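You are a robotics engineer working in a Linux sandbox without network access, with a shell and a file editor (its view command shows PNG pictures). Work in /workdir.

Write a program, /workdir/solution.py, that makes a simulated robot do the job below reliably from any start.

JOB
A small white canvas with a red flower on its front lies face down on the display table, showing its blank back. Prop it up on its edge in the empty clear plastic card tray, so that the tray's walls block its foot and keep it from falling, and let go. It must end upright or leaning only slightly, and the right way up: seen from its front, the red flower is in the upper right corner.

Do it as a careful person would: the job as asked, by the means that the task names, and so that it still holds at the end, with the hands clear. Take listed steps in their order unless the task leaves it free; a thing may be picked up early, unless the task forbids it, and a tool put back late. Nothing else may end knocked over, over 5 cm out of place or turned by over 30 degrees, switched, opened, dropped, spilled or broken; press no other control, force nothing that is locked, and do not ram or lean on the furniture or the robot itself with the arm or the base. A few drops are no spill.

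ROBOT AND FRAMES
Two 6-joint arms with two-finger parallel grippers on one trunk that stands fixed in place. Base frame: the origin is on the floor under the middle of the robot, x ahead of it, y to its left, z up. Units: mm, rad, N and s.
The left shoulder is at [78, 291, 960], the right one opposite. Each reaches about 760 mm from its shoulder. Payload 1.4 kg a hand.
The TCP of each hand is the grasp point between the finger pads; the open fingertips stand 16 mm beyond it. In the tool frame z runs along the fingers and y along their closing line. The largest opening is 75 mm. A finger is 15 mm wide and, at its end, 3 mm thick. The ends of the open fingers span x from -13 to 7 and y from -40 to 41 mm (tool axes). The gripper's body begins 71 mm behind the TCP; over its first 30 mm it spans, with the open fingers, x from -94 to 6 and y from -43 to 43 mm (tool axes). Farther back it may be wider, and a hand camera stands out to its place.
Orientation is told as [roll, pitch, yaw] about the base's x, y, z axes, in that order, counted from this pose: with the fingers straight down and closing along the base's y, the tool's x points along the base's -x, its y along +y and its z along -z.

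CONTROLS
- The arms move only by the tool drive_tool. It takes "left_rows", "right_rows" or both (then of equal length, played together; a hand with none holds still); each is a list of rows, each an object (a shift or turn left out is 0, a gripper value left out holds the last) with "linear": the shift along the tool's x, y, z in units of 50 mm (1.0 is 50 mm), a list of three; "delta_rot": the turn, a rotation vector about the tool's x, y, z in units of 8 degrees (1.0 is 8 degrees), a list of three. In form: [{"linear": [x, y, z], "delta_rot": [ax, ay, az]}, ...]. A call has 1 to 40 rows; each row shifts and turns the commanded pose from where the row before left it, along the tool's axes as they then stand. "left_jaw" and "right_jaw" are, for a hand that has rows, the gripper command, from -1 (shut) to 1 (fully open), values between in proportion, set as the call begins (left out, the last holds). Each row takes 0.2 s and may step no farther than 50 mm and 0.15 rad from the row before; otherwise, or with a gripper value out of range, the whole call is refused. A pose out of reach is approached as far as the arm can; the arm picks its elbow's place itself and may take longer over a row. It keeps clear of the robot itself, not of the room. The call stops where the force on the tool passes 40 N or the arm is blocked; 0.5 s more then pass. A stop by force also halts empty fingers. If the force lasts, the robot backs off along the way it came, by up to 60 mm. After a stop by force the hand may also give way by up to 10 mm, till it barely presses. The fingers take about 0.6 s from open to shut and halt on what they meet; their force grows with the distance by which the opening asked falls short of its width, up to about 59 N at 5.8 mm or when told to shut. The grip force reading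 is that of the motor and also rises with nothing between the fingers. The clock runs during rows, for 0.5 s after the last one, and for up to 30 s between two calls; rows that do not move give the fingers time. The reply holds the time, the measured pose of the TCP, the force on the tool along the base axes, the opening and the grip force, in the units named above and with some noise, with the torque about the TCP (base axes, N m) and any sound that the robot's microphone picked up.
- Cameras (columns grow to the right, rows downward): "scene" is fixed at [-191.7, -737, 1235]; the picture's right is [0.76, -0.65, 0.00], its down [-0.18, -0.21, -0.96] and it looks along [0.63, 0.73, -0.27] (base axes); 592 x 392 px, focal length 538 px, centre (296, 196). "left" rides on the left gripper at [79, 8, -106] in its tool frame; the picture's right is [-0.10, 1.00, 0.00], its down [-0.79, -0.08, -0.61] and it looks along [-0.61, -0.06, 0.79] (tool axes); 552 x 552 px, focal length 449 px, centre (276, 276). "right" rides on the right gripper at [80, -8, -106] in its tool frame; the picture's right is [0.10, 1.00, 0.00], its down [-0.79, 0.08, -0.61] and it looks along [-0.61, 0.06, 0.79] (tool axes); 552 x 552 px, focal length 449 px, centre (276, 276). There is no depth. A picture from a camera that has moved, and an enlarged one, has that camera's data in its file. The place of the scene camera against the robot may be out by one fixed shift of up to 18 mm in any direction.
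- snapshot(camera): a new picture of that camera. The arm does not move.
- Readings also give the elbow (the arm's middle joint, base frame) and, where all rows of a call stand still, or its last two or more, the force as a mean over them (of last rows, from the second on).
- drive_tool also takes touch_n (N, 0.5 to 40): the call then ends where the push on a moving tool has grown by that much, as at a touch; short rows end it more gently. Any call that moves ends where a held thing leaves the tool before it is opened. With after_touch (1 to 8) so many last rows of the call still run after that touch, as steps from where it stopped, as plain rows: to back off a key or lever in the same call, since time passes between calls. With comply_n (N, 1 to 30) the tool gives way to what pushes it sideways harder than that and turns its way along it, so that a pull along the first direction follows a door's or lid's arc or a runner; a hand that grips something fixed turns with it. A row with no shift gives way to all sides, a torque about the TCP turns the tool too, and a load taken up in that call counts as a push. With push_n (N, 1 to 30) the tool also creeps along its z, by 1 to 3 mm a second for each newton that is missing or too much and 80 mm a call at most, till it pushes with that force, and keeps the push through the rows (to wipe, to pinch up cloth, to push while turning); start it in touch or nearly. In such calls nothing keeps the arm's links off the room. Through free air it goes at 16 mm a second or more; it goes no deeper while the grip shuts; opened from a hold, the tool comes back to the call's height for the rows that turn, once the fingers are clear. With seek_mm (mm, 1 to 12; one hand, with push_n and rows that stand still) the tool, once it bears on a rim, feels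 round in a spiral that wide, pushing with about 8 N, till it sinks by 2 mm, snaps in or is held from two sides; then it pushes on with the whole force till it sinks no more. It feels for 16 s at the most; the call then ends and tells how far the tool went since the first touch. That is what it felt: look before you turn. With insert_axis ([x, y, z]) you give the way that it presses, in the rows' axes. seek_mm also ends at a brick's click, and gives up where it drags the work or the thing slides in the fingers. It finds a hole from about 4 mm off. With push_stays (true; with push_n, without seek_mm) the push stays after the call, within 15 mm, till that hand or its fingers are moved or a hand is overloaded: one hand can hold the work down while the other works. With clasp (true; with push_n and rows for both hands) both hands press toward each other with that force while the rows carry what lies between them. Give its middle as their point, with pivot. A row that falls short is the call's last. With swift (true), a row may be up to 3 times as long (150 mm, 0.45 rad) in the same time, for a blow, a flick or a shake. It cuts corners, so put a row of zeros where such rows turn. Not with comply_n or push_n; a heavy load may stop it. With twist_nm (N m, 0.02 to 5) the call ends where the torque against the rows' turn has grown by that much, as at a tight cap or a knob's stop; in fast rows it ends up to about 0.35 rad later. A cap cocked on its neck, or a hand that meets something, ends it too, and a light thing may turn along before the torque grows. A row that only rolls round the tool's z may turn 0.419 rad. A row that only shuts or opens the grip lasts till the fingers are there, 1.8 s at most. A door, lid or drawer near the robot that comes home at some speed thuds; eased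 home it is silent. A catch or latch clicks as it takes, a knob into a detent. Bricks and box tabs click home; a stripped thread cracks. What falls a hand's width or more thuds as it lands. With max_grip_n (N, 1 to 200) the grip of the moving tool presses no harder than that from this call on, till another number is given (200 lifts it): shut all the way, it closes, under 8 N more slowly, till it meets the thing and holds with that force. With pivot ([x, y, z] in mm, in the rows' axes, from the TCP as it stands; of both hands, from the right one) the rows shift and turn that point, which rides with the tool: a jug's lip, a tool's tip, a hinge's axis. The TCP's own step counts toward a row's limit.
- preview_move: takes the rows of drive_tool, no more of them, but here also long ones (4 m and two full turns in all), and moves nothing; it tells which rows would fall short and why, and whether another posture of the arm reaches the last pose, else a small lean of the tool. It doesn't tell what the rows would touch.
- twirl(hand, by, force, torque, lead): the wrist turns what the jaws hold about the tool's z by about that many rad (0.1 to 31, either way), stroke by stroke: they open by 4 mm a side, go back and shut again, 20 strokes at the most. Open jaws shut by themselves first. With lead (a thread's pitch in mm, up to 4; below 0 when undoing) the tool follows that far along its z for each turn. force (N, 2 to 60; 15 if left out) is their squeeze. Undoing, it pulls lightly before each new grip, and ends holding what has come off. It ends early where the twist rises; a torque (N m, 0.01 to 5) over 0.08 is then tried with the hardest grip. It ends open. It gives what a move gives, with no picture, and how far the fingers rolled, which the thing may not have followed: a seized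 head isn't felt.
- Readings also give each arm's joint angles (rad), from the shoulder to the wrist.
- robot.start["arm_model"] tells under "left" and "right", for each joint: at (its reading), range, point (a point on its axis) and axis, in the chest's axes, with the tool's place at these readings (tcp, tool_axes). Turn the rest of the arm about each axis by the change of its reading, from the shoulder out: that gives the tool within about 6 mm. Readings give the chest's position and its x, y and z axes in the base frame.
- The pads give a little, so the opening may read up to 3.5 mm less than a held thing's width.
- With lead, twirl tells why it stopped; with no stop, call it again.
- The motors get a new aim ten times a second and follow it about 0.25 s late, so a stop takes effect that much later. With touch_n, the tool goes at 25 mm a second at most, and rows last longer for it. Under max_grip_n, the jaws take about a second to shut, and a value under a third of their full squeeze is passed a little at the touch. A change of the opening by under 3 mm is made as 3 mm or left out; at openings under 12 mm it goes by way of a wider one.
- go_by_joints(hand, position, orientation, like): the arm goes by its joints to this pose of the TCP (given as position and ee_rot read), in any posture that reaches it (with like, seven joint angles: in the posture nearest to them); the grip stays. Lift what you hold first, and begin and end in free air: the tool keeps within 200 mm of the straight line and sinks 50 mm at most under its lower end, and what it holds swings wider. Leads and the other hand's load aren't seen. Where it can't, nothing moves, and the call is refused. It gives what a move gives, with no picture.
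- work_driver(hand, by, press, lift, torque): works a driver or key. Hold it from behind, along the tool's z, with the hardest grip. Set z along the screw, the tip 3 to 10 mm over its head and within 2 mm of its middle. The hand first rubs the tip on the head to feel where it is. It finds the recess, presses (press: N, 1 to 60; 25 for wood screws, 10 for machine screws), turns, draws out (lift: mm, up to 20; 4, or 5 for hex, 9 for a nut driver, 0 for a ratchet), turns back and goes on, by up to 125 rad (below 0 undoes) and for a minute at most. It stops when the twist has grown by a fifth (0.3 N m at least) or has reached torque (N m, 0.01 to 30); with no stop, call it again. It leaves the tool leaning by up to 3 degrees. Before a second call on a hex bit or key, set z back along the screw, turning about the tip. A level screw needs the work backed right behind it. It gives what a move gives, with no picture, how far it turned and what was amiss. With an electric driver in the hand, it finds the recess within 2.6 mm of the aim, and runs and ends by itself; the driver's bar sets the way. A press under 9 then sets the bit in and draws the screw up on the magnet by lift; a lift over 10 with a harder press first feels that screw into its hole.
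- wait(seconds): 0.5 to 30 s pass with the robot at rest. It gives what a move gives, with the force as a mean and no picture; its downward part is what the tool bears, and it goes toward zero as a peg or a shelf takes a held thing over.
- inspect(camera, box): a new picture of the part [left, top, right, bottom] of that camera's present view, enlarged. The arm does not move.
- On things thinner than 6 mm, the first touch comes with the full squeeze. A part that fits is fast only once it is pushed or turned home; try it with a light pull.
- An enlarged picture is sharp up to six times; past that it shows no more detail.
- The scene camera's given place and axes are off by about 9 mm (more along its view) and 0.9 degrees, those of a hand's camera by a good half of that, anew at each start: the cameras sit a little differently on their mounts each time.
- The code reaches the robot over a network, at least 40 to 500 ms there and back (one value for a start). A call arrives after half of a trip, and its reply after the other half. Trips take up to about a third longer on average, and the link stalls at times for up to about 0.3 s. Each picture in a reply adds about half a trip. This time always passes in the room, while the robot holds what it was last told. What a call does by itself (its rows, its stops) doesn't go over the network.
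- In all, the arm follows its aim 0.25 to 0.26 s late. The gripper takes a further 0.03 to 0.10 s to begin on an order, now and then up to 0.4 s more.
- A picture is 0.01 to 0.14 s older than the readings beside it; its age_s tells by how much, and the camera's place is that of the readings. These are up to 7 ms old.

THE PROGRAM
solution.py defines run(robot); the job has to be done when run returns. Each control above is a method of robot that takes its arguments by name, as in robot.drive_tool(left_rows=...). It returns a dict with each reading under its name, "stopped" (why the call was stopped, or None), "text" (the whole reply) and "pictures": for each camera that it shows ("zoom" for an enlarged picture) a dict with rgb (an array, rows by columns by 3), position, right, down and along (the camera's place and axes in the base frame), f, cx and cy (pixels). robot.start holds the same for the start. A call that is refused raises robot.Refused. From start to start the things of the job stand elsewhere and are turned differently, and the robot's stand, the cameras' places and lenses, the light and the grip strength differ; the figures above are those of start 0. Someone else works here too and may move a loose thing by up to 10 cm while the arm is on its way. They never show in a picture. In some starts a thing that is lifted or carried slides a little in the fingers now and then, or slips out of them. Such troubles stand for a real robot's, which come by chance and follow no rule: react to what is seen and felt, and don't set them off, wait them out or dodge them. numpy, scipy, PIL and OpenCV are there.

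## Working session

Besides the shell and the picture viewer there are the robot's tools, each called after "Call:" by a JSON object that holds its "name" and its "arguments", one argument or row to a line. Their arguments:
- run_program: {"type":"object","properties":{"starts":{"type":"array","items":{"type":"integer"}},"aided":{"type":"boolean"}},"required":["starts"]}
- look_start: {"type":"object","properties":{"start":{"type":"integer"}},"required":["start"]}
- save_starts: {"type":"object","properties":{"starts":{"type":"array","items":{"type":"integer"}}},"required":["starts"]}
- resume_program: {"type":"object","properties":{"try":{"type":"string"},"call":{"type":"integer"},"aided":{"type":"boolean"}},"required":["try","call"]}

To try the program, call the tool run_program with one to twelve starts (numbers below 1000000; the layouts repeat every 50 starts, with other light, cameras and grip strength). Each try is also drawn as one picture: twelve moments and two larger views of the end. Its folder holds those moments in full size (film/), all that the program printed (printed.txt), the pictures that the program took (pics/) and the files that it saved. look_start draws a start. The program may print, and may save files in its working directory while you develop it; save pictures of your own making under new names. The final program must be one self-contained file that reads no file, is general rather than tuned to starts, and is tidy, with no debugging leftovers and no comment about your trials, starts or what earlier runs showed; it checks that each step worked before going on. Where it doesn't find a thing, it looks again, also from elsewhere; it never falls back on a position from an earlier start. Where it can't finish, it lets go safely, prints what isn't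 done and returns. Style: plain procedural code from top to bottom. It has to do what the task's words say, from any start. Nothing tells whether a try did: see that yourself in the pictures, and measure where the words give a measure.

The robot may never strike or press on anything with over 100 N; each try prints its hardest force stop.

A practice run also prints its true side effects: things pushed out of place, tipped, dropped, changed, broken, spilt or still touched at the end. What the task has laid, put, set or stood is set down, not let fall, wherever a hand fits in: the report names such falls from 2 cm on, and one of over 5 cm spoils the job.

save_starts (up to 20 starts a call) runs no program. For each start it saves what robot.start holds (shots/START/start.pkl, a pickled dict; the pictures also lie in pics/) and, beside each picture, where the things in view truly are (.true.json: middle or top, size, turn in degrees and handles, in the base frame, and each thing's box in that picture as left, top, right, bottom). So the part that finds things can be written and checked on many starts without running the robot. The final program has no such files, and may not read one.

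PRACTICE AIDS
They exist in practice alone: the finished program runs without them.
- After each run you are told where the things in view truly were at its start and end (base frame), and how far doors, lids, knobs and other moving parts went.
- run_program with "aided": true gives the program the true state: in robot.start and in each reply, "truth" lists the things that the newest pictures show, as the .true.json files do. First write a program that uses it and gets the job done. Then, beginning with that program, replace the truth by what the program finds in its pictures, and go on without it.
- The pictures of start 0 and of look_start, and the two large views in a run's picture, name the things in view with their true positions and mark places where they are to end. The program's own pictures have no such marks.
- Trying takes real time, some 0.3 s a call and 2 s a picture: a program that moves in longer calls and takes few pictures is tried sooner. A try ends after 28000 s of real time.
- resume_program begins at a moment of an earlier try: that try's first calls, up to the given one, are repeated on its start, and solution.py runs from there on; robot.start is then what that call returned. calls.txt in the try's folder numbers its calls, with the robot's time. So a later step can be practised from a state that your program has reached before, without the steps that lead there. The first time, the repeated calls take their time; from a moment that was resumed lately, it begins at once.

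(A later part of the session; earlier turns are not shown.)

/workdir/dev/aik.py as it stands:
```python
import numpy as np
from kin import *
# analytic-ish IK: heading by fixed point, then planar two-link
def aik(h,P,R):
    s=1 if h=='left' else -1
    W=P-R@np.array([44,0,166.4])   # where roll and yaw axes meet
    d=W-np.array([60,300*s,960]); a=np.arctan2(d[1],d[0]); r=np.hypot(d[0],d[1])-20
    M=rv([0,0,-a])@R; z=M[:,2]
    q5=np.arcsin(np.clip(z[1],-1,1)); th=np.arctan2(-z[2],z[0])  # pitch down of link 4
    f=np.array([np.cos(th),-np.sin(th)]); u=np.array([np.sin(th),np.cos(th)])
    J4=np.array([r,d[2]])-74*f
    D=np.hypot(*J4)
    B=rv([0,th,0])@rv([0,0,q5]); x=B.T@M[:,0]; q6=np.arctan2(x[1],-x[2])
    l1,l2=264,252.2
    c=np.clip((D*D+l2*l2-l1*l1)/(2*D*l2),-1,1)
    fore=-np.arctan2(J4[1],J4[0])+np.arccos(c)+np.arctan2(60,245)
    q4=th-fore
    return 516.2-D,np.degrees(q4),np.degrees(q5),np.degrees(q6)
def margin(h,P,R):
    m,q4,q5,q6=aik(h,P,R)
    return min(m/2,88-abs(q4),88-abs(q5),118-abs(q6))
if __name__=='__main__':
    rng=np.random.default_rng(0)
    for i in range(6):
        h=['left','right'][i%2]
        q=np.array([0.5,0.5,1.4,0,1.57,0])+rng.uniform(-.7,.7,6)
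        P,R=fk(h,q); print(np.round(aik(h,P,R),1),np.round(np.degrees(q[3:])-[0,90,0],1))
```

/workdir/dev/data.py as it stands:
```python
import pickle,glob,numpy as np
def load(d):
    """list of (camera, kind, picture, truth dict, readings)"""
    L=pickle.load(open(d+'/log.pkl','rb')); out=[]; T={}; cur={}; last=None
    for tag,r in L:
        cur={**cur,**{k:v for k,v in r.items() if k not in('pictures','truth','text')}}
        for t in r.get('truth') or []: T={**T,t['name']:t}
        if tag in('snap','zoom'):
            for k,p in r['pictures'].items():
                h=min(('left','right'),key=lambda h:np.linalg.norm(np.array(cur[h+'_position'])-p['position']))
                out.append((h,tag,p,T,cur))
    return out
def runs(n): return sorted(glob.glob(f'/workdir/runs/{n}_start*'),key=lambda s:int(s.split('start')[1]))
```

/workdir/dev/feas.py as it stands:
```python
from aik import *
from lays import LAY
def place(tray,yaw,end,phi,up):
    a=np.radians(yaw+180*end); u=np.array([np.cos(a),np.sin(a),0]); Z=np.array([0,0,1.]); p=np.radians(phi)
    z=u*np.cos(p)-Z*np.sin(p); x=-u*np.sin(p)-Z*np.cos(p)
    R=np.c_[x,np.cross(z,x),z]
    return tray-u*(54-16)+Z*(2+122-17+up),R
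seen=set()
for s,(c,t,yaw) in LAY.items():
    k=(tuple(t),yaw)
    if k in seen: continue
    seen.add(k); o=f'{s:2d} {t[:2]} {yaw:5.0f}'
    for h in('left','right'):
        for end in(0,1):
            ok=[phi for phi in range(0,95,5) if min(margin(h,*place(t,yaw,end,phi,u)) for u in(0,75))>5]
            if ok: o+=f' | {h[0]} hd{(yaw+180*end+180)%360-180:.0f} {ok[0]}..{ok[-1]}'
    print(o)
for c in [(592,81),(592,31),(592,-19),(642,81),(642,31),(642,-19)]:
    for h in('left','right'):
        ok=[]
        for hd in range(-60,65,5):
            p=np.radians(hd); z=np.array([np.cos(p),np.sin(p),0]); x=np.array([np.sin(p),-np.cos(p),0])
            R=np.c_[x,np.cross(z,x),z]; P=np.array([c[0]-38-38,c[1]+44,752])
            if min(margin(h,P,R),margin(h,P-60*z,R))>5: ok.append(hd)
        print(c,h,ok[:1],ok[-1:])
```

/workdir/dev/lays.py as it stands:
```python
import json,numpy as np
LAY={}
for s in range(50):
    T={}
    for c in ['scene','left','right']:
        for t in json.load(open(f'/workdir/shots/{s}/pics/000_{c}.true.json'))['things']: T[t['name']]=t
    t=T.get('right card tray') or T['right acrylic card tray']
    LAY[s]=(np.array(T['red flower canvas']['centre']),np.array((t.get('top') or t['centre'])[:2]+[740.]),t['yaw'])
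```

View /tmp/a.png

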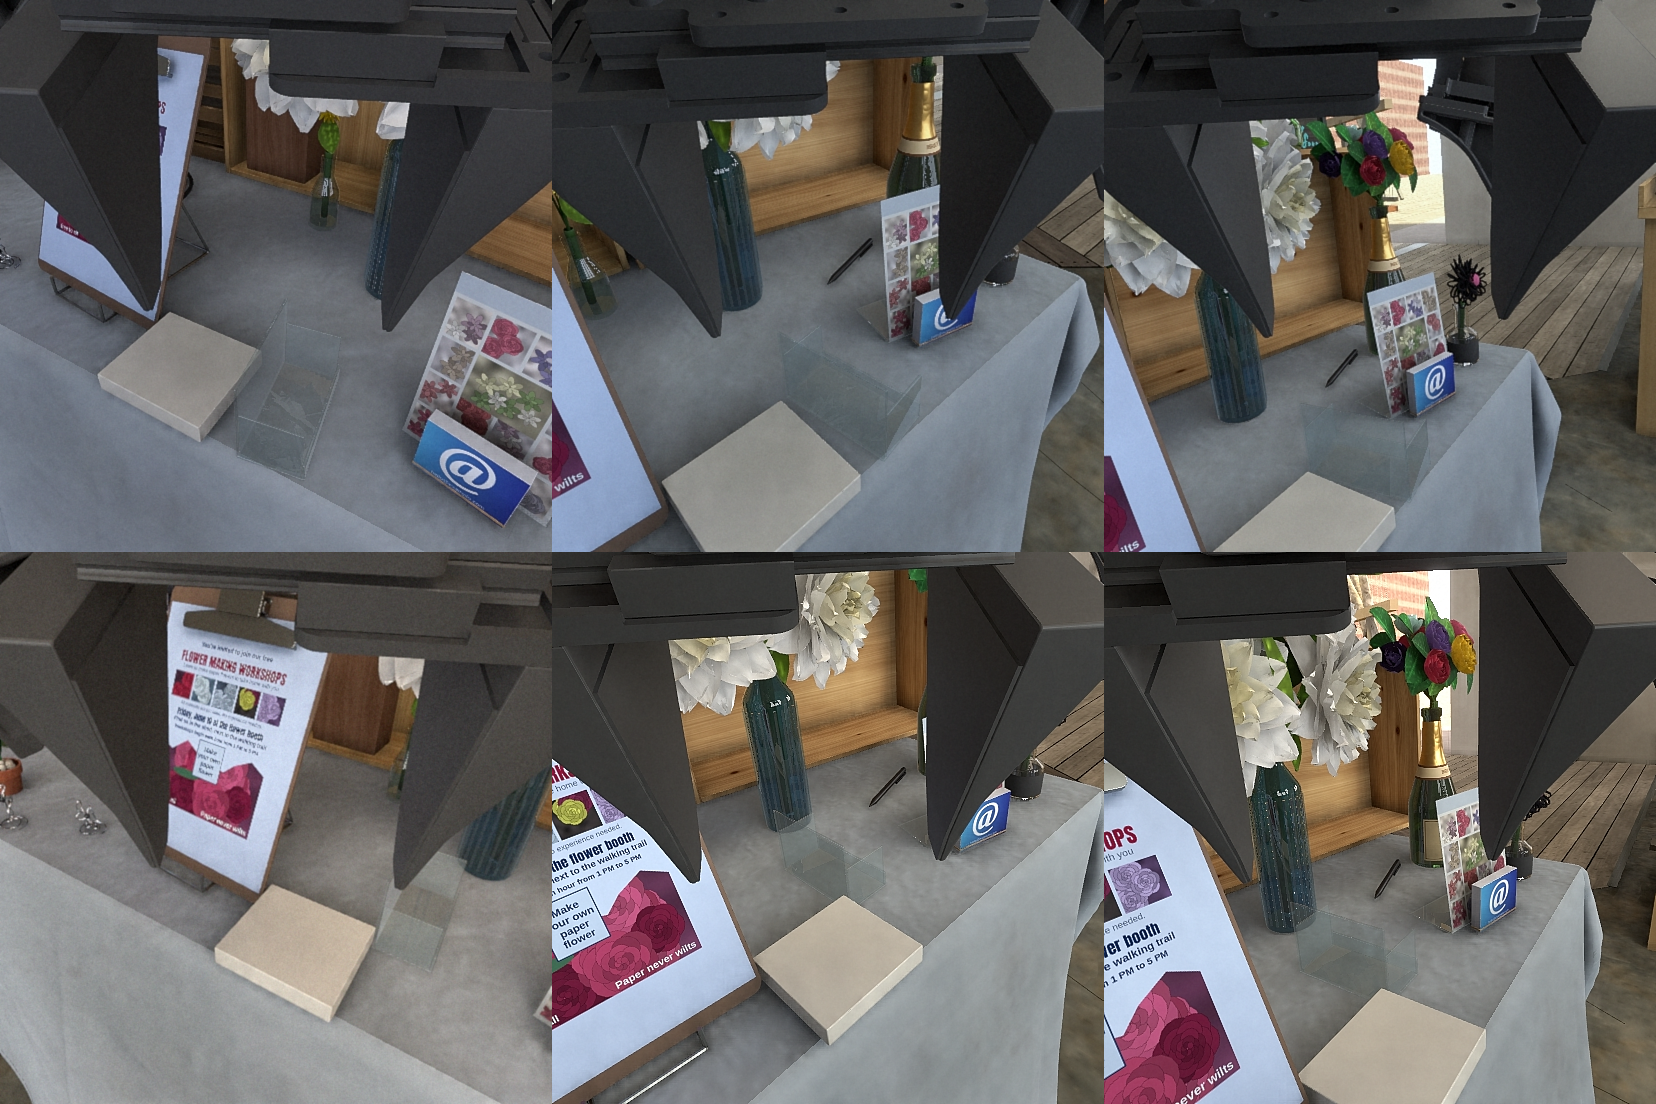

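```bash
cd /workdir/dev; python feas.py; cat ../runs/009_start0/calls.txt | head -20; ls ../runs/009_start0 ../runs/009_start0/pics
```

```text
 0 [629. -49.]    13 | l hd13 0..25 | r hd13 0..55
 1 [608. -35.]     9 | l hd9 0..35 | r hd9 0..55
 2 [656. -46.]   158 | l hd-22 0..40 | r hd-22 0..30
 3 [ 611. -166.]  -167 | r hd13 5..65
 4 [ 666. -102.]   145 | l hd-35 0..30 | r hd-35 0..25
 5 [ 640. -105.]    88
 6 [686. -64.]  -160 | r hd20 0..45
 7 [ 600. -105.]   144 | l hd-36 0..45 | r hd-36 0..45
 8 [ 641. -109.]   177 | l hd-3 0..25 | r hd-3 0..55
 9 [ 674. -111.]     7 | r hd7 0..50
10 [ 602. -156.]   162 | l hd-18 0..30 | r hd-18 0..65
11 [ 661. -154.]    90
12 [663. -94.]     2 | l hd2 0..20 | r hd2 0..50
13 [ 615. -111.]   170 | l hd-10 0..35 | r hd-10 0..60
14 [ 661. -133.]     1 | l hd1 0..5 | r hd1 0..55
15 [612. -94.]   166 | l hd-14 0..40 | r hd-14 0..55
16 [679. -60.]  -149 | r hd31 0..45
17 [ 622. -149.]   -19 | l hd-19 0..30 | r hd-19 0..60
18 [638. -52.]    -4 | l hd-4 0..35 | r hd-4 0..50
19 [ 634. -125.]  -174 | l hd6 0..10 | r hd6 0..60
20 [633. -89.]    -3 | l hd-3 0..30 | r hd-3 0..55
21 [ 634. -110.]   151 | l hd-29 0..35 | r hd-29 0..45
22 [ 602. -112.]     8 | l hd8 0..20 | r hd8 5..65
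23 [607. -97.]   178 | l hd-2 0..35 | r hd-2 0..60
24 [619. -92.]   -10 | l hd-10 0..35 | r hd-10 0..55
25 [751. -10.]     1 | l hd1 0..10 | r hd1 0..20
26 [ 606. -112.]   157 | l hd-23 0..40 | r hd-23 0..55
27 [622. -98.]     8 | l hd8 0..20 | r hd8 0..60
28 [ 629. -104.]    92
29 [ 654. -106.]   170 | l hd-10 0..25 | r hd-10 0..50
30 [630. -64.]     4 | l hd4 0..30 | r hd4 0..55
31 [ 668. -119.]   -14 | l hd-14 0..20 | r hd-14 0..45
32 [ 629. -162.]   160 | l hd-20 0..25 | r hd-20 0..55
33 [ 751. -110.]     1 | r hd1 0..30
34 [751. -60.]     1 | r hd1 0..25
35 [701. -10.]     1 | l hd1 0..25 | r hd1 0..30
36 [ 701. -110.]     1 | r hd1 0..40
37 [701. -60.]     1 | l hd1 0..15 | r hd1 0..35
(592, 81) left [] []
(592, 81) right [0] [20]
(592, 31) left [] []
(592, 31) right [-15] [5]
(592, -19) left [] []
(592, -19) right [-20] [-5]
(642, 81) left [] []
(642, 81) right [10] [30]
(642, 31) left [] []
(642, 31) right [-5] [15]
(642, -19) left [30] [30]
(642, -19) right [-15] [0]
1 3.3 s drive_tool
2 5.3 s drive_tool
3 9.0 s drive_tool
4 10.8 s drive_tool
5 11.2 s snapshot
6 12.8 s drive_tool
7 15.1 s drive_tool
8 15.4 s snapshot
9 17.6 s drive_tool
10 19.6 s drive_tool
11 21.4 s drive_tool
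12 23.3 s drive_tool
13 23.6 s snapshot
14 26.0 s drive_tool
15 28.3 s drive_tool
16 28.6 s snapshot
17 32.0 s drive_tool
18 36.1 s drive_tool
19 36.4 s snapshot
20 38.2 s drive_tool
../runs/009_start0:
calls.txt
film
film.png
log.pkl
pics
printed.txt
solution.py

../runs/009_start0/pics:
000_left.json
000_left.png
000_right.json
000_right.png
000_scene.json
000_scene.png
007_right.json
007_right.png
010_right.json
010_right.png
017_right.json
017_right.png
021_right.json
021_right.png
025_right.json
025_right.png
027_right.json
027_right.png
033_right.json
033_right.png
034_left.json
034_left.png
040_right.json
040_right.png
041_left.json
041_left.png
044_left.json
044_left.png
051_left.json
051_left.png
054_left.json
054_left.png
055_right.json
055_right.png
056_scene.json
056_scene.png
```

```bash
cd /workdir; cat dev/e3.py dev/e4.py; cut -c1-190 runs/007_start0/printed.txt | head -40; echo; cut -c1-190 runs/008_start0/printed.txt | head -60
```

```text
def run(robot):
    begin(robot)
    C=np.array(truth('red flower canvas')['centre'])
    P,R=look_pose('right',C+[-54,0,40],330,50,12)
    move('right',P+[-60,0,100],R)
    move('right',P,R)
    R=rpy2R([0,-np.radians(45),np.radians(-10)])
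    tip=R@np.array([7,0,16.])
    top=C+[0,0,13]
    move('left',top-tip+[-30,0,70],R,jaw=0.6)
    move('left',top-tip+[0,0,20],R)
    for dz in(0,-10,-20,-30,-40):
        r=move('left',top-tip+[0,0,dz],R,step=5,still=4)
        print('   mean',r['left_mean force'],'tip',(pose('left')[0]+pose('left')[1]@[7,0,16.]),r['left_joint angles'])
    snap('right')
    for dx in (-12,-24,-36,-48):
        r=move('left',top-tip+[dx,0,-40],R,step=4,still=3)
        print('   mean',r['left_mean force'],'tip',(pose('left')[0]+pose('left')[1]@[7,0,16.]),r['left_joint angles'])
        snap('right'); print(truth('red flower canvas'))
    move('left',top-tip+[-48,0,40],R,step=10)
    snap('right'); print(truth('red flower canvas'))
    save()
def tipnow(h): 
    p,R=pose(h); return p+R@[7,0,16.]
def run(robot):
    begin(robot)
    C=np.array(truth('red flower canvas')['centre'])
    P,R=look_pose('right',C+[-54,0,40],330,50,12)
    move('right',P+[-60,0,100],R)
    move('right',P,R)
    R=rpy2R([0,-np.radians(38),np.radians(-15)])
    tip=R@np.array([7,0,16.])
    top=C+[0,0,13]
    move('left',top-tip+[-30,0,70],R,jaw=-1)
    move('left',top-tip+[0,0,20],R)
    snap('right')
    C=np.array(truth('red flower canvas')['centre']);top=C+[0,0,13]
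    move('left',top-tip+[0,0,20],R)
    r=move('left',top-tip+[0,0,-10],R,step=5)
    r=note('push',robot.drive_tool(left_rows=[{}]*10,push_n=12)); print(r['text'])
    print(tipnow('left'),truth('red flower canvas'))
    snap('right')
    p,Rm=pose('left')
    rows=rows_to(p,Rm,p+[-30,0,0],Rm,3)
    r=note('push',robot.drive_tool(left_rows=rows,push_n=12)); print(r['text'])
    print(tipnow('left'),truth('red flower canvas'))
    snap('right')
    move('left',pose('left')[0]+[0,0,50],R,frm='meas')
    snap('right'); print(truth('red flower canvas'))
    save()
move right [349.75 -59.4  959.32] err [-0.25  0.1  -1.92] rot [-0.42  0.44 -0.29] F [2.2, 2.6, 0.8] w 74.9 stop None t 3.3 []
move right [409.75 -59.4  859.32] err [-4.15 -1.4  -0.12] rot [-0.5   0.52 -0.41] F [-2.7, -0.8, 0.6] w 74.9 stop None t 5.3 []
move left [555.73  82.11 851.26] err [-2.63 -1.11  0.94] rot [-0.31  0.37 -0.28] F [-3.0, 1.3, 1.3] w 60.1 stop None t 8.8 []
move left [585.73  82.11 801.26] err [-3.13 -0.51  4.24] rot [0.12 0.   0.21] F [-4.9, 1.7, 1.0] w 60.1 stop None t 10.4 []
move left [585.73  82.11 781.26] err [ 0.27 -2.11  6.94] rot [-0.08 -0.49  0.32] F [-1.1, -0.5, 2.5] w 60.1 stop None t 12.9 []
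   mean [-1.62, 0.39, 2.09] tip [592.41  78.91 771.99] [0.436, 0.878, 0.0, 1.52, -0.031, 1.759, 0.188]
move left [585.73  82.11 771.26] err [ 2.67 -2.61 11.94] rot [-0.35 -1.08  0.15] F [-1.2, 0.5, 2.1] w 60.1 stop None t 14.9 []
   mean [-1.15, -0.2, 2.57] tip [594.98  78.31 767.06] [0.436, 0.894, 0.0, 1.52, -0.058, 1.759, 0.187]
move left [585.73  82.11 761.26] err [ 9.57 -5.81 20.84] rot [-1.14 -2.98  0.11] F [-3.9, 1.3, 3.1] w 60.1 stop None t 17.1 []
   mean [-4.63, 1.52, 4.29] tip [602.41  74.89 766.21] [0.436, 0.909, 0.0, 1.52, -0.112, 1.759, 0.187]
move left [585.73  82.11 751.26] err [16.77 -9.21 30.64] rot [-1.8  -4.73  0.08] F [-4.0, 0.5, 5.8] w 60.1 stop None t 19.1 []
   mean [-4.95, 2.05, 5.77] tip [610.09  71.3  766.25] [0.436, 0.927, 0.0, 1.51, -0.152, 1.759, 0.183]
move left [585.73  82.11 741.26] err [ 23.47 -12.01  40.04] rot [-2.43 -6.49  0.26] F [-3.2, 1.7, 5.6] w 60.1 stop None t 21.2 []
   mean [-3.78, 1.69, 6.07] tip [617.27  68.36 765.91] [0.436, 0.942, 0.0, 1.503, -0.194, 1.763, 0.183]
move left [573.73  82.11 741.26] err [ 31.87 -10.91  39.84] rot [-2.61 -7.86  0.53] F [2.6, -1.1, 4.3] w 60.1 stop None t 23.7 []
   mean [4.9, -1.93, 3.52] tip [614.04  69.45 765.91] [0.442, 0.929, 0.0, 1.555, -0.255, 1.777, 0.183]
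{'name': 'red flower canvas', 'centre': [644.0, 81.0, 752.0], 'size': [108.0, 25.0, 122.0], 'yaw': 180.0, 'tilt': 90, 'foot_top_z': [740.0, 765.0]}
move left [561.73  82.11 741.26] err [ 32.17 -10.61  39.64] rot [-2.4  -8.    0.32] F [4.1, -0.5, 3.5] w 60.1 stop None t 26.2 []
   mean [4.56, -1.8, 3.35] tip [602.37  69.78 765.73] [0.452, 0.897, 0.0, 1.621, -0.288, 1.785, 0.185]
{'name': 'red flower canvas', 'centre': [644.0, 81.0, 752.0], 'size': [108.0, 25.0, 122.0], 'yaw': 180.0, 'tilt': 90, 'foot_top_z': [740.0, 765.0]}
move left [549.73  82.11 741.26] err [ 32.57 -10.31  39.14] rot [-2.27 -7.96  0.09] F [3.3, -1.1, 3.9] w 60.1 stop None t 28.8 []
   mean [4.17, -1.0, 3.65] tip [590.76  70.08 765.22] [0.463, 0.867, 0.0, 1.682, -0.318, 1.792, 0.187]
{'name': 'red flower canvas', 'centre': [644.0, 81.0, 752.0], 'size': [108.0, 25.0, 122.0], 'yaw': 180.0, 'tilt': 90, 'foot_top_z': [740.0, 765.0]}
move left [537.73  82.11 741.26] err [11.37 -0.51 15.94] rot [-0.42 -2.93  0.57] F [-2.9, 1.8, 3.6] w 60.1 stop None t 31.4 []
   mean [-1.27, 1.91, 3.15] tip [556.2   80.44 741.29] [0.475, 0.846, 0.0, 1.775, -0.295, 1.801, 0.209]
{'name': 'red flower canvas', 'centre': [644.0, 81.0, 752.0], 'size': [108.0, 25.0, 122.0], 'yaw': 180.0, 'tilt': 90, 'foot_top_z': [740.0, 765.0]}
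move left [537.73  82.11 821.26] err [-3.23  4.99 -8.36] rot [1.03 0.65 0.29] F [-0.6, 0.8, -1.7] w 60.1 stop None t 34.7 []
{'name': 'red flower canvas', 'centre': [644.0, 81.0, 752.0], 'size': [108.0, 25.0, 122.0], 'yaw': 180.0, 'tilt': 90, 'foot_top_z': [740.0, 765.0]}

move right [349.75 -59.4  959.32] err [-0.25  0.1  -1.92] rot [-0.42  0.44 -0.29] F [2.2, 2.6, 0.8] w 74.9 stop None t 3.3 []
move right [409.75 -59.4  859.32] err [-4.15 -1.4  -0.12] rot [-0.5   0.52 -0.41] F [-2.7, -0.8, 0.6] w 74.9 stop None t 5.3 []
move left [557.81  82.12 851.92] err [-2.31 -1.42  1.28] rot [-0.36  0.23  0.07] F [-3.7, 1.2, 1.1] w 0.0 stop None t 8.8 []
move left [587.81  82.12 801.92] err [-3.31 -0.32  3.28] rot [0.11 0.04 0.46] F [-5.5, 1.8, 0.4] w 0.0 stop None t 10.4 []
move left [587.81  82.12 801.92] err [-3.21 -0.32  3.28] rot [0.11 0.04 0.46] F [-5.5, 2.3, 1.2] w 0.0 stop None t 12.4 []
move left [587.81  82.12 771.92] err [ 3.29 -2.72 11.48] rot [-0.36 -1.02  0.43] F [-0.1, -1.0, 2.3] w 0.0 stop None t 14.8 []
time: 17.9
left_position: [620.5, 68.0, 781.7]
left_ee_rot: [-0.012, -0.74, -0.248]
left_wrist_force: [-7.6, 1.9, 6.7]
left_mean force: [-11.04, 3.9, 6.65]
left_wrist_torque: [0.02, 0.0, 0.08]
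left_width: 0.0
left_gripper_force: 45.6
left_joint angles: [0.41, 1.042, 0.0, 1.192, 0.171, 1.669, 0.12]
left_elbow: [287.0, 201.0, 1093.0]
right_position: [406.8, -60.5, 859.6]
right_ee_rot: [0.002, -0.906, 0.864]
right_wrist_force: [-2.5, -1.2, 0.4]
right_mean force: [-2.65, -0.84, 1.2]
right_wrist_torque: [-0.03, 0.08, -0.07]
right_width: 74.9
right_gripper_force: 0.1
right_joint angles: [0.522, 0.236, 0.0, 2.33, -0.3, 1.302, -0.216]
right_elbow: [131.0, -259.0, 1217.0]
left joints allow a turn about the tool's z of: [2.094, -1.92]
chest position: [-0.1, -0.0, 960.0]
chest axes: [[1.0, 0.0, 0.0001], [0.0, 1.0, 0.0], [-0.0001, 0.0, 1.0]]
[625.9   66.43 765.17] {'name': 'red flower canvas', 'centre': [612.0, 73.0, 752.0], 'size': [108.0, 25.0, 122.0], 'yaw': -180.0, 'tilt': 90, 'foot_top_z': [740.0, 765.0]}
time: 21.2
left_position: [628.8, 60.3, 780.8]
left_ee_rot: [-0.027, -0.819, -0.239]
left_wrist_force: [-0.2, 1.5, 7.2]
left_wrist_torque: [0.05, -0.01, -0.01]
left_width: 0.0
left_gripper_force: 45.5
left_joint angles: [0.417, 1.044, 0.0, 1.243, 0.04, 1.674, 0.122]
left_elbow: [287.0, 199.2, 1093.0]
right_position: [407.0, -60.4, 859.7]
right_ee_rot: [0.0, -0.906, 0.864]
right_wrist_force: [-1.7, -1.8, 1.2]
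right_wrist_torque: [-0.04, 0.07, -0.04]
right_width: 74.9
right_gripper_force: 0.0
right_joint angles: [0.522, 0.236, 0.0, 2.328, -0.3, 1.302, -0.216]
right_elbow: [131.0, -259.0, 1217.0]
left joints allow a turn about the tool's z of: [2.094, -1.92]
chest position: [-0.1, -0.0, 960.0]
chest axes: [[1.0, 0.0, 0.0001], [0.0, 1.0, 0.0], [-0.0001, 0.0, 1.0]]
[635.4   58.25 764.76] {'name': 'red flower canvas', 'centre': [613.0, 72.0, 752.0], 'size': [108.0, 25.0, 122.0], 'yaw': -179.0, 'tilt': 90, 'foot_top_z': [740.0, 765.0]}
move left [628.8  60.3 830.8] err [-21.9   8.5 -46.8] rot [ 3.06  7.01 -0.07] F [-6.3, 2.7, 1.0] w 0.0 stop None t 23.4 []
{'name': 'red flower canvas', 'centre': [601.0, 77.0, 752.0], 'size': [108.0, 25.0, 122.0], 'yaw': 180.0, 'tilt': 90, 'foot_top_z': [740.0, 765.0]}
```

```bash
cd /workdir; python - <<'E'
import cv2,numpy as np
d='runs/009_start0/pics/'
ims=[cv2.imread(d+n+'.png')[::-1,::-1] for n in ['054_left','055_right','027_right','033_right','041_left','017_right']]
cv2.imwrite('/tmp/a.png',np.vstack([np.hstack(ims[:3]),np.hstack(ims[3:])]))
E
```

```text
(no output)
```

View /tmp/a.png

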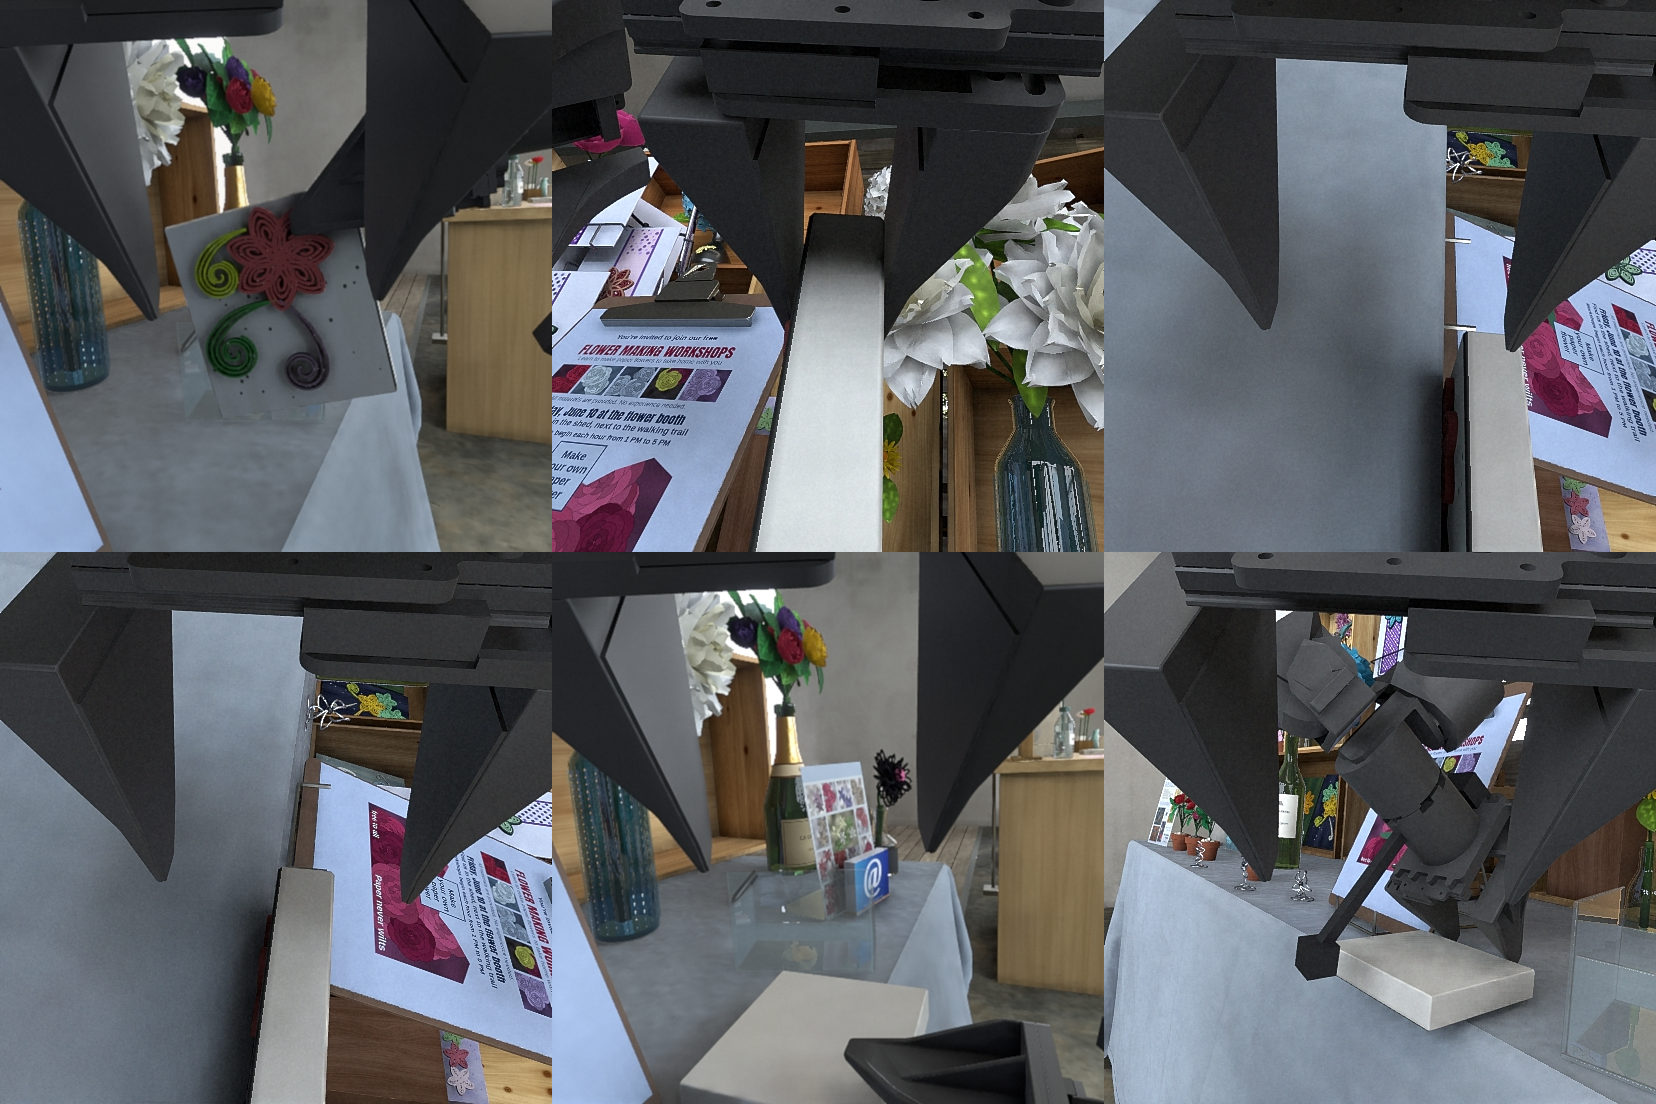

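```bash
mkdir -p /workdir/dev/parts && cd /workdir/dev/parts && cat > a_geometry.py <<'E'
"""Stand the face-down flower canvas upright in the clear card tray.

The left hand draws the canvas part way over the table's edge and then watches with its camera.
The right hand takes the canvas by its faces, stands it up, takes it again from above and sets it
into the tray. Lengths are in mm. A pose is a 4 x 4 matrix. The canvas's axes are x along its
width, y out of its front and z to the top of the picture; the tray's are x along it and y
toward its tall wall.
"""
import itertools
from types import SimpleNamespace

import cv2
import numpy as np
from scipy.ndimage import gaussian_filter1d
from scipy.spatial.transform import Rotation

X, Y, Z = np.eye(3)
TABLE = 740.0
HALF = np.array([54.0, 12.5, 61.0])
CANVAS_BOXES = [[(-53.7, -12.3, -60.7), (53.7, 9.3, 60.7)]]
TRAY_FLOOR, TRAY_WALL = 2.5, 90.0
TRAY_BOXES = [[(-59.5, -30.5, 1.2), (59.5, 30.5, 1.2)],
              [(-59.5, 30, 2), (59.5, 30, 89.8)],
              [(-59.5, -30, 2), (59.5, -30, 21.5)],
              [(-59, -28.5, 2), (-59, 28.5, 60)],
              [(59, -28.5, 2), (59, 28.5, 60)]]
FINGERTIP = np.array([7.0, 0.0, 16.0])
JOINTS = [0, 1, 3, 4, 5, 6]
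JOINT_LAG = np.array([3.5, 10, 10, 7, 4, 4]) / 1000
PROFILE_STEP = 0.35


class Setback(Exception):
    """A step did not work out; the job goes on from a fresh look."""


# Geometry

def unit(v):
    return v / (np.linalg.norm(v, axis=-1, keepdims=True) + 1e-12)


def turn(vector):
    return cv2.Rodrigues(np.asarray(vector, float))[0]


def turn_of(R):
    return Rotation.from_matrix(R).as_rotvec()


def about(axis, degrees):
    return turn(np.radians(degrees) * axis)


def heading_of(v):
    return np.degrees(np.arctan2(v[1], v[0]))


def pose(R=np.eye(3), position=(0, 0, 0)):
    T = np.eye(4)
    T[:3, :3], T[:3, 3] = R, position
    return T


def rot(T):
    return T[:3, :3]


def at(T, local=(0, 0, 0)):
    return np.asarray(local, float) @ rot(T).T + T[:3, 3]


def moved(T, shift):
    return pose(rot(T), at(T) + shift)


def inverse(T):
    return np.linalg.inv(T)


def between(A, B, share):
    R = turn(share * turn_of(rot(B) @ rot(A).T)) @ rot(A)
    return pose(R, at(A) + share * (at(B) - at(A)))


def apart(A, B):
    """Distance in mm and angle in degrees between two poses."""
    return np.linalg.norm(at(A) - at(B)), np.degrees(np.linalg.norm(turn_of(rot(A) @ rot(B).T)))


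def close(A, B, mm, degrees):
    distance, angle = apart(A, B)
    return distance <= mm and angle <= degrees


def pointing(heading, dip):
    """Tool axes with the fingers along a heading, dipped below level, closing sideways."""
    return about(Z, heading) @ about(Y, 90 + dip)


def height(canvas):
    """How far the canvas's lowest corner is above the table."""
    return at(canvas)[2] - np.abs(rot(canvas)[2]) @ HALF - TABLE


def at_height(canvas, clearance):
    return moved(canvas, (clearance - height(canvas)) * Z)


def at_rest(canvas):
    """The canvas set squarely on the table on the face that is most nearly down."""
    up = rot(canvas)[:, np.abs(rot(canvas)[2]).argmax()]
    axis = np.cross(up * np.sign(up[2]), Z)
    R = turn(unit(axis) * np.arcsin(np.linalg.norm(axis))) @ rot(canvas)
    return at_height(pose(R, at(canvas)), 0)


E
cat > b_arms.py <<'E'
# Arms

def make_arm(robot, name):
    start = robot.start
    model = {key: np.array(value, float) for key, value in start['arm_model'][name].items()}
    arm = SimpleNamespace(
        robot=robot, name=name, chest=pose(np.array(start['chest axes']).T, start['chest position']),
        axes=unit(model['axis'][JOINTS]), points=model['point'][JOINTS], home=model['at'][JOINTS],
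        limits=model['range'][JOINTS].T, tool=pose(model['tool_axes'].T, model['tcp']),
        lag=np.array([JOINT_LAG, -JOINT_LAG]), tilt=np.eye(3), offset=np.zeros(3))
    upper, fore = unit(np.diff(arm.points[1:4], axis=0))
    arm.straight = arm.home[2] - np.arccos(upper @ fore)
    take_readings(arm, start)
    arm.aim = arm.q.copy()
    arm.lens = start['pictures'][name]
    arm.camera = inverse(forward(arm, arm.q)[0]) @ camera_pose(arm.lens)
    return arm


def take_readings(arm, reply):
    arm.q = np.array(reply[arm.name + '_joint angles'], float)[JOINTS]
    arm.width = reply[arm.name + '_width']


def forward(arm, q):
    """The tool's pose by the motors at the joint angles q, and the joints' axes and places."""
    R, t = rot(arm.chest), at(arm.chest)
    axes, points = [], []
    for axis, point, change in zip(arm.axes, arm.points, q - arm.home):
        axes.append(R @ axis)
        points.append(R @ point + t)
        R = R @ turn(axis * change)
        t = points[-1] - R @ point
    return pose(R, t) @ arm.tool, np.array(axes), np.array(points)


def hand(arm):
    """The tool's pose, corrected by what the cameras have shown."""
    T = forward(arm, arm.q)[0]
    return pose(arm.tilt @ rot(T), at(T) + arm.offset)


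def correct(arm, true_hand):
    T = forward(arm, arm.q)[0]
    arm.tilt, arm.offset = rot(true_hand) @ rot(T).T, at(true_hand) - at(T)


def solve(arm, goal):
    """Joint angles for a tool pose, and the degrees to spare there (negative if out of reach)."""
    R, position = arm.tilt.T @ rot(goal), at(goal) - arm.offset
    lowest, highest = arm.limits.copy()
    lowest[2] = arm.straight + 0.2
    q = np.array([0.5, 0.7, 1.5, 0.0, 1.57, 0.0])
    for _ in range(40):
        T, axes, points = forward(arm, q)
        error = np.r_[(position - at(T)) / 200, turn_of(R @ rot(T).T)]
        J = np.hstack([np.cross(axes, at(T) - points) / 200, axes])
        step = np.linalg.solve(J @ J.T + 1e-3 * np.eye(6), J @ error)
        before, q = q, np.clip(q + step * min(1, 0.5 / (np.abs(step).max() + 1e-9)), lowest, highest)
        if np.abs(q - before).max() < 1e-4:
            break
    spare = np.minimum(q - lowest, highest - q) * [1, 1, 0.4, 1, 1, 1]
    return q, np.degrees(spare.min() - np.linalg.norm(error))


def easiest(arm, options, poses_of, wanted=5):
    """The first option whose poses all leave the joints room, or else the best one in reach."""
    best, most = None, 0
    for option in options:
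        spare = 90
        for goal in poses_of(option):
            spare = min(spare, solve(arm, goal)[1])
            if spare <= most:
                break
        if spare >= wanted:
            return option
        if spare > most:
            best, most = option, spare
    return best


def drive(arm, rows, jaw=None, **limits):
    if jaw is not None:
        limits[arm.name + '_jaw'] = jaw
    for first in range(0, len(rows), 40):
        reply = arm.robot.drive_tool(**{arm.name + '_rows': rows[first:first + 40]}, **limits)
        take_readings(arm, reply)
        if reply['stopped']:
            arm.aim = arm.q.copy()
            raise Setback(f'the {arm.name} arm was stopped: {reply["stopped"]}')


def open_to(arm, width, **limits):
    drive(arm, [{}] * 4, jaw=width / 37.5 - 1, **limits)


def go(arm, *goals, pace=25):
    """Move through tool poses, aiming each soft joint past its goal by as much as it lags."""
    rows, q = [], arm.q
    for goal in goals:
        wanted = solve(arm, goal)[0]
        change = wanted - q
        ways = np.array([change > 0.0015, change < -0.0015])
        aim = np.clip(np.select(ways, wanted + arm.lag, arm.aim), *(arm.limits + [[0.01], [-0.01]]))
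        count = 1
        while True:
            path = [forward(arm, angles)[0] for angles in np.linspace(arm.aim, aim, count + 1)]
            steps = [inverse(A) @ B for A, B in zip(path, path[1:])]
            if all(close(step, pose(), pace, min(0.3 * pace, 8)) for step in steps):
                break
            count += 1 + count // 4
        rows += [{'linear': (at(step) / 50).tolist(), 'delta_rot': (turn_of(rot(step)) / np.radians(8)).tolist()}
                 for step in steps]
        arm.aim, q = aim, wanted
    drive(arm, rows + [{}])
    lag = np.clip(arm.aim - arm.q, -0.05, 0.05)
    guess = lag + np.sign(change) * -JOINT_LAG + np.array([JOINT_LAG, -JOINT_LAG])
    arm.lag = np.where(ways, lag, np.where(np.abs(change) > 0.05, guess, arm.lag))


def settle(arm, *goals, pace=25, within=2.0):
    """Move, then repeat the last pose till the readings agree with it."""
    go(arm, *goals, pace=pace)
    for _ in range(4):
        if close(hand(arm), goals[-1], within, 1):
            break
        go(arm, goals[-1], pace=pace)


E
cat > c_vision.py <<'E'
# Pictures

def camera_pose(picture):
    return pose(np.array([picture['right'], picture['down'], picture['along']]).T, picture['position'])


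def view_of(arm, picture):
    return SimpleNamespace(rgb=np.asarray(picture['rgb']), pose=hand(arm) @ arm.camera, f=picture['f'],
                           centre=np.array([picture['cx'], picture['cy']]))


def look(arm):
    return view_of(arm, arm.robot.snapshot(camera=arm.name)['pictures'][arm.name])


def look_closely(arm, target, radius):
    """An enlarged picture of what lies within a radius of a point."""
    whole = view_of(arm, arm.lens)
    size = len(whole.rgb)
    half = min(whole.f * radius / np.linalg.norm(target - at(whole.pose)), size / 2)
    middle = np.clip(project(whole, target), half, size - half)
    box = np.round(np.r_[middle - half, middle + half]).astype(int).tolist()
    return view_of(arm, arm.robot.inspect(camera=arm.name, box=box)['pictures']['zoom'])


def viewpoint(arm, target, distance, heading, down, off_axis):
    """The tool pose from which its camera sees a target some degrees off its axis, clear of the fingers."""
    ray = pointing(heading, down)[:, 2]
    R = pointing(heading, down + np.degrees(np.arccos(arm.camera[2, 2])) - off_axis)
    return pose(R, target - distance * ray - R @ at(arm.camera))


def project(view, points):
    local = (points - at(view.pose)) @ rot(view.pose)
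    return view.centre + view.f * local[..., :2] / np.maximum(local[..., 2:], 1.0)


def sample(view, image, points):
    pixels = (project(view, points) - 0.5).reshape(len(points), -1, 2).astype(np.float32)
    values = cv2.remap(image, pixels, None, cv2.INTER_LINEAR, borderMode=cv2.BORDER_CONSTANT, borderValue=[np.nan] * 4)
    return values.reshape(points.shape[:-1] + image.shape[2:])


def channels(view, where, blur):
    """Log brightness, greenness and warmth, blurred by so many mm at the given point."""
    r, g, b = np.log(view.rgb.astype(np.float32) + 10).transpose(2, 0, 1)
    pixels = blur * view.f / np.linalg.norm(where - at(view.pose))
    return cv2.GaussianBlur(np.dstack([(r + g + b) / 3, g - 0.75 * r - 0.25 * b, r - b]), (0, 0), max(0.6, pixels))


def edge_pieces(boxes, length):
    """The edges of boxes cut into pieces: middle, half of the piece, and the two faces' normals."""
    pieces = []
    for (low, high), k in itertools.product(np.array(boxes, float), range(3)):
        i, j = (k + 1) % 3, (k + 2) % 3
        count = round((high[k] - low[k]) / length)
        axes = np.eye(3)
        for side_i, side_j, n in itertools.product((-1, 1), (-1, 1), range(count)):
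            where = np.zeros(3)
            where[[i, j, k]] = (side_i + 1) / 2, (side_j + 1) / 2, (n + 0.5) / count
            pieces.append([low + where * (high - low), axes[k] * (high[k] - low[k]) / count / 2,
                           side_i * axes[i], side_j * axes[j]])
    return np.array(pieces)


CANVAS = edge_pieces(CANVAS_BOXES, 16)
TRAY = np.array([piece for piece in edge_pieces(TRAY_BOXES, 20) if piece[0, 2] != 2])


def seen_pieces(view, model, T, inner):
    """The model's outline in a view, with or without its inner edges, and the way across each piece."""
    middle, half, first, second = (model @ rot(T).T).transpose(1, 0, 2)
    middle = middle + at(T)
    ray = unit(middle - at(view.pose))
    facing = ((first * ray).sum(1) < 0).astype(int) + ((second * ray).sum(1) < 0)
    across = np.cross(half, ray)
    keep = (facing >= 1 if inner else facing == 1) & (np.linalg.norm(across, axis=1) > 2)
    across = unit(across) * np.sign((across * (first + second)).sum(1))[:, None]
    return middle[keep], half[keep], across[keep]


def search(view, model, feature, poses, reach, gap, count):
    """Slide poses over the table; give those whose outlines have most of the feature inside and least outside."""
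    steps = np.arange(-reach, reach + 1, 5.0)
    shifts = np.stack(np.meshgrid(steps, steps, [0.0]), -1).reshape(-1, 3)
    scores = []
    for T in poses:
        middle, _, across = seen_pieces(view, model, T, False)
        points = shifts[:, None] + middle
        contrast = sample(view, feature, points - gap * across) - sample(view, feature, points + gap * across)
        scores.append(np.nan_to_num(np.clip(contrast, -1, 1)).mean(1))
    scores, found = np.array(scores), []
    for _ in range(count):
        k, i = np.unravel_index(scores.argmax(), scores.shape)
        found.append(moved(poses[k], shifts[i]))
        alike = [apart(T, poses[k])[1] < 20 for T in poses]
        scores[np.ix_(alike, np.linalg.norm(shifts - shifts[i], axis=1) < 15)] = -1
    return found


def edge_strength(view, image, model, T, reach):
    """How much of an edge the picture shows at each offset across each piece of the model."""
    middle, half, across = seen_pieces(view, model, T, model is CANVAS)
    count = round(reach / PROFILE_STEP) + 1
    offsets = np.arange(-count, count + 1) * PROFILE_STEP
    points = (middle[:, None, None] + offsets[:, None, None] * across[:, None, None]
              + np.linspace(-0.9, 0.9, 24)[:, None] * half[:, None, None])
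    profile = sample(view, image, points).mean(2)
    slope = np.nan_to_num(profile[:, :-2] - profile[:, 2:])
    if model is CANVAS:
        strength = np.linalg.norm(slope, axis=2) / 0.06
    else:
        energy = np.minimum((slope[..., 0] / 0.01) ** 2, 40) + np.clip(slope[..., 1] / 0.003, 0, 3) ** 2
        strength = np.sqrt(gaussian_filter1d(energy, 1 / PROFILE_STEP, axis=1, mode='nearest')) / 4
    return middle, across, offsets[1:-1], strength


def refine(view, image, model, guess, leeway):
    """Fit the model's edges to the picture's, within a leeway (mm along and degrees about x, y, z) of the guess."""
    T, prior = guess, np.diag(1 / np.square(leeway))
    for spread in (4, 4, 2.5, 1.5, 1, 0.7, 0.7):
        middle, across, offsets, strength = edge_strength(view, image, model, T, 3 * spread + 3)
        before, after = np.roll(strength, 1, 1), np.roll(strength, -1, 1)
        peaks = (strength >= before) * (strength > after) * np.minimum(strength, 1) ** 2
        peaks[:, [0, -1]] = 0
        curve = np.minimum(before - 2 * strength + after, -1e-6)
        places = offsets + PROFILE_STEP * np.clip(0.5 * (before - after) / curve, -0.5, 0.5)
        J = np.hstack([across, np.radians(np.cross(middle - at(T), across))])
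        drift = np.r_[at(T) - at(guess), np.degrees(turn_of(rot(T) @ rot(guess).T))]
        step = np.zeros(6)
        for _ in range(6):
            near = peaks * np.exp(-0.5 * ((places - (J @ step)[:, None]) / spread) ** 2)
            total = near.sum(1)
            weight = total / (total + 0.15) / spread ** 2
            aim = (near * places).sum(1) / (total + 1e-9)
            step = np.linalg.solve((J.T * weight) @ J + prior, J.T @ (weight * aim) - prior @ drift)
        T = pose(turn(np.radians(step[3:])) @ rot(T), at(T) + step[:3])
    _, _, offsets, strength = edge_strength(view, image, model, T, 8)
    energy = strength ** 2 + 0.003
    contrast = energy[:, np.abs(offsets) < 0.8].mean(1) / np.quantile(energy, 0.6, axis=1)
    return T, np.log(0.3 + 0.7 * contrast).clip(max=2).mean()


def best_fit(view, model, guesses, leeway):
    image = channels(view, at(guesses[0]), 0.3)
    return max((refine(view, image, model, guess, leeway) for guess in guesses), key=lambda fit: fit[1])


def find_lying_canvas(view, around, reach):
    image = channels(view, around, 2.8)
    pale = (image[..., 0] + 0.5 * image[..., 2]) / 0.25
    poses = [at_rest(pose(about(Z, angle) @ about(X, -90), around)) for angle in range(-88, 90, 8)]
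    return best_fit(view, CANVAS, search(view, CANVAS, pale, poses, reach, 7, 6), [50, 50, 25, 4, 4, 30])


def tray_guesses(view, around, reach):
    fine, wide = channels(view, around, 1.6), channels(view, around, 4)
    busy = cv2.blur(np.abs(fine - wide) @ np.float32([1 / 0.12, 1 / 0.03, 1 / 0.04]), (5, 5))
    tint = np.where(busy < 1, fine[..., 1] / 0.015, np.float32(np.nan))
    poses = [pose(about(Z, angle), [*around[:2], TABLE]) for angle in range(0, 360, 8)]
    return search(view, TRAY, tint, poses, reach, 4, 8)


def find_table_edge(view, canvas):
    """A pose on the table's front edge next to the canvas, with x pointing onto the table."""
    depths, along = np.arange(-220, 30, 0.5), np.arange(-260, 261, 4.0)
    image = channels(view, at(canvas), 1.0)[..., 0]
    best, most = None, 0
    for angle in np.arange(-15, 15.1, 0.5):
        line = pose(about(Z, angle), [*at(canvas)[:2], TABLE])
        rows = sample(view, image, at(line, depths[:, None, None] * X + along[:, None] * Y))
        jump = np.nan_to_num(rows[:-8] - rows[8:])
        scores = np.abs((0.7 * np.clip(jump / 0.15, -1, 1) + 0.3 * np.clip(jump / 0.6, -1, 1)).mean(1))
        if scores.max() > most:
            best, most = line @ pose(position=depths[scores.argmax() + 4] * X), scores.max()
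    return best, most


def flower_place(view, canvas):
    """Where the red lies on the canvas's front, in its own axes; None if too little shows."""
    x, z = np.meshgrid(np.arange(-50, 51, 2.0), np.arange(-56, 57, 2.0))
    points = np.dstack([x, np.full(x.shape, HALF[1]), z])
    colours = sample(view, channels(view, at(canvas), 1.0), at(canvas, points))
    colours -= np.nanmedian(colours, axis=(0, 1))
    red = (colours[..., 1] < -0.3) & (colours[..., 2] > 0.4)
    return points[red].mean(0) if red.mean() > 0.04 else None


E
cd /workdir; python - <<'E'
import pickle,sys
sys.path.insert(0,'dev')
from data import *
D=load('runs/011_start1')
for i in (1,2):
    p=D[i][2]; print({k:v for k,v in p.items() if k!='rgb'})
E
```

```text
{'position': array([ 365.6, -141.4, 1097.8]), 'right': array([-0.4998,  0.8655, -0.0333]), 'down': array([0.4873, 0.3128, 0.8153]), 'along': array([ 0.7161,  0.3913, -0.5781]), 'f': 449.3, 'cx': 276.0, 'cy': 276.0, 'age_s': 0.042}
{'position': array([ 365.6, -141.4, 1097.8]), 'right': array([-0.4998,  0.8655, -0.0333]), 'down': array([0.4873, 0.3128, 0.8153]), 'along': array([ 0.7161,  0.3913, -0.5781]), 'f': 918.6, 'cx': 318.9, 'cy': 529.5, 'age_s': 0.049}
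```

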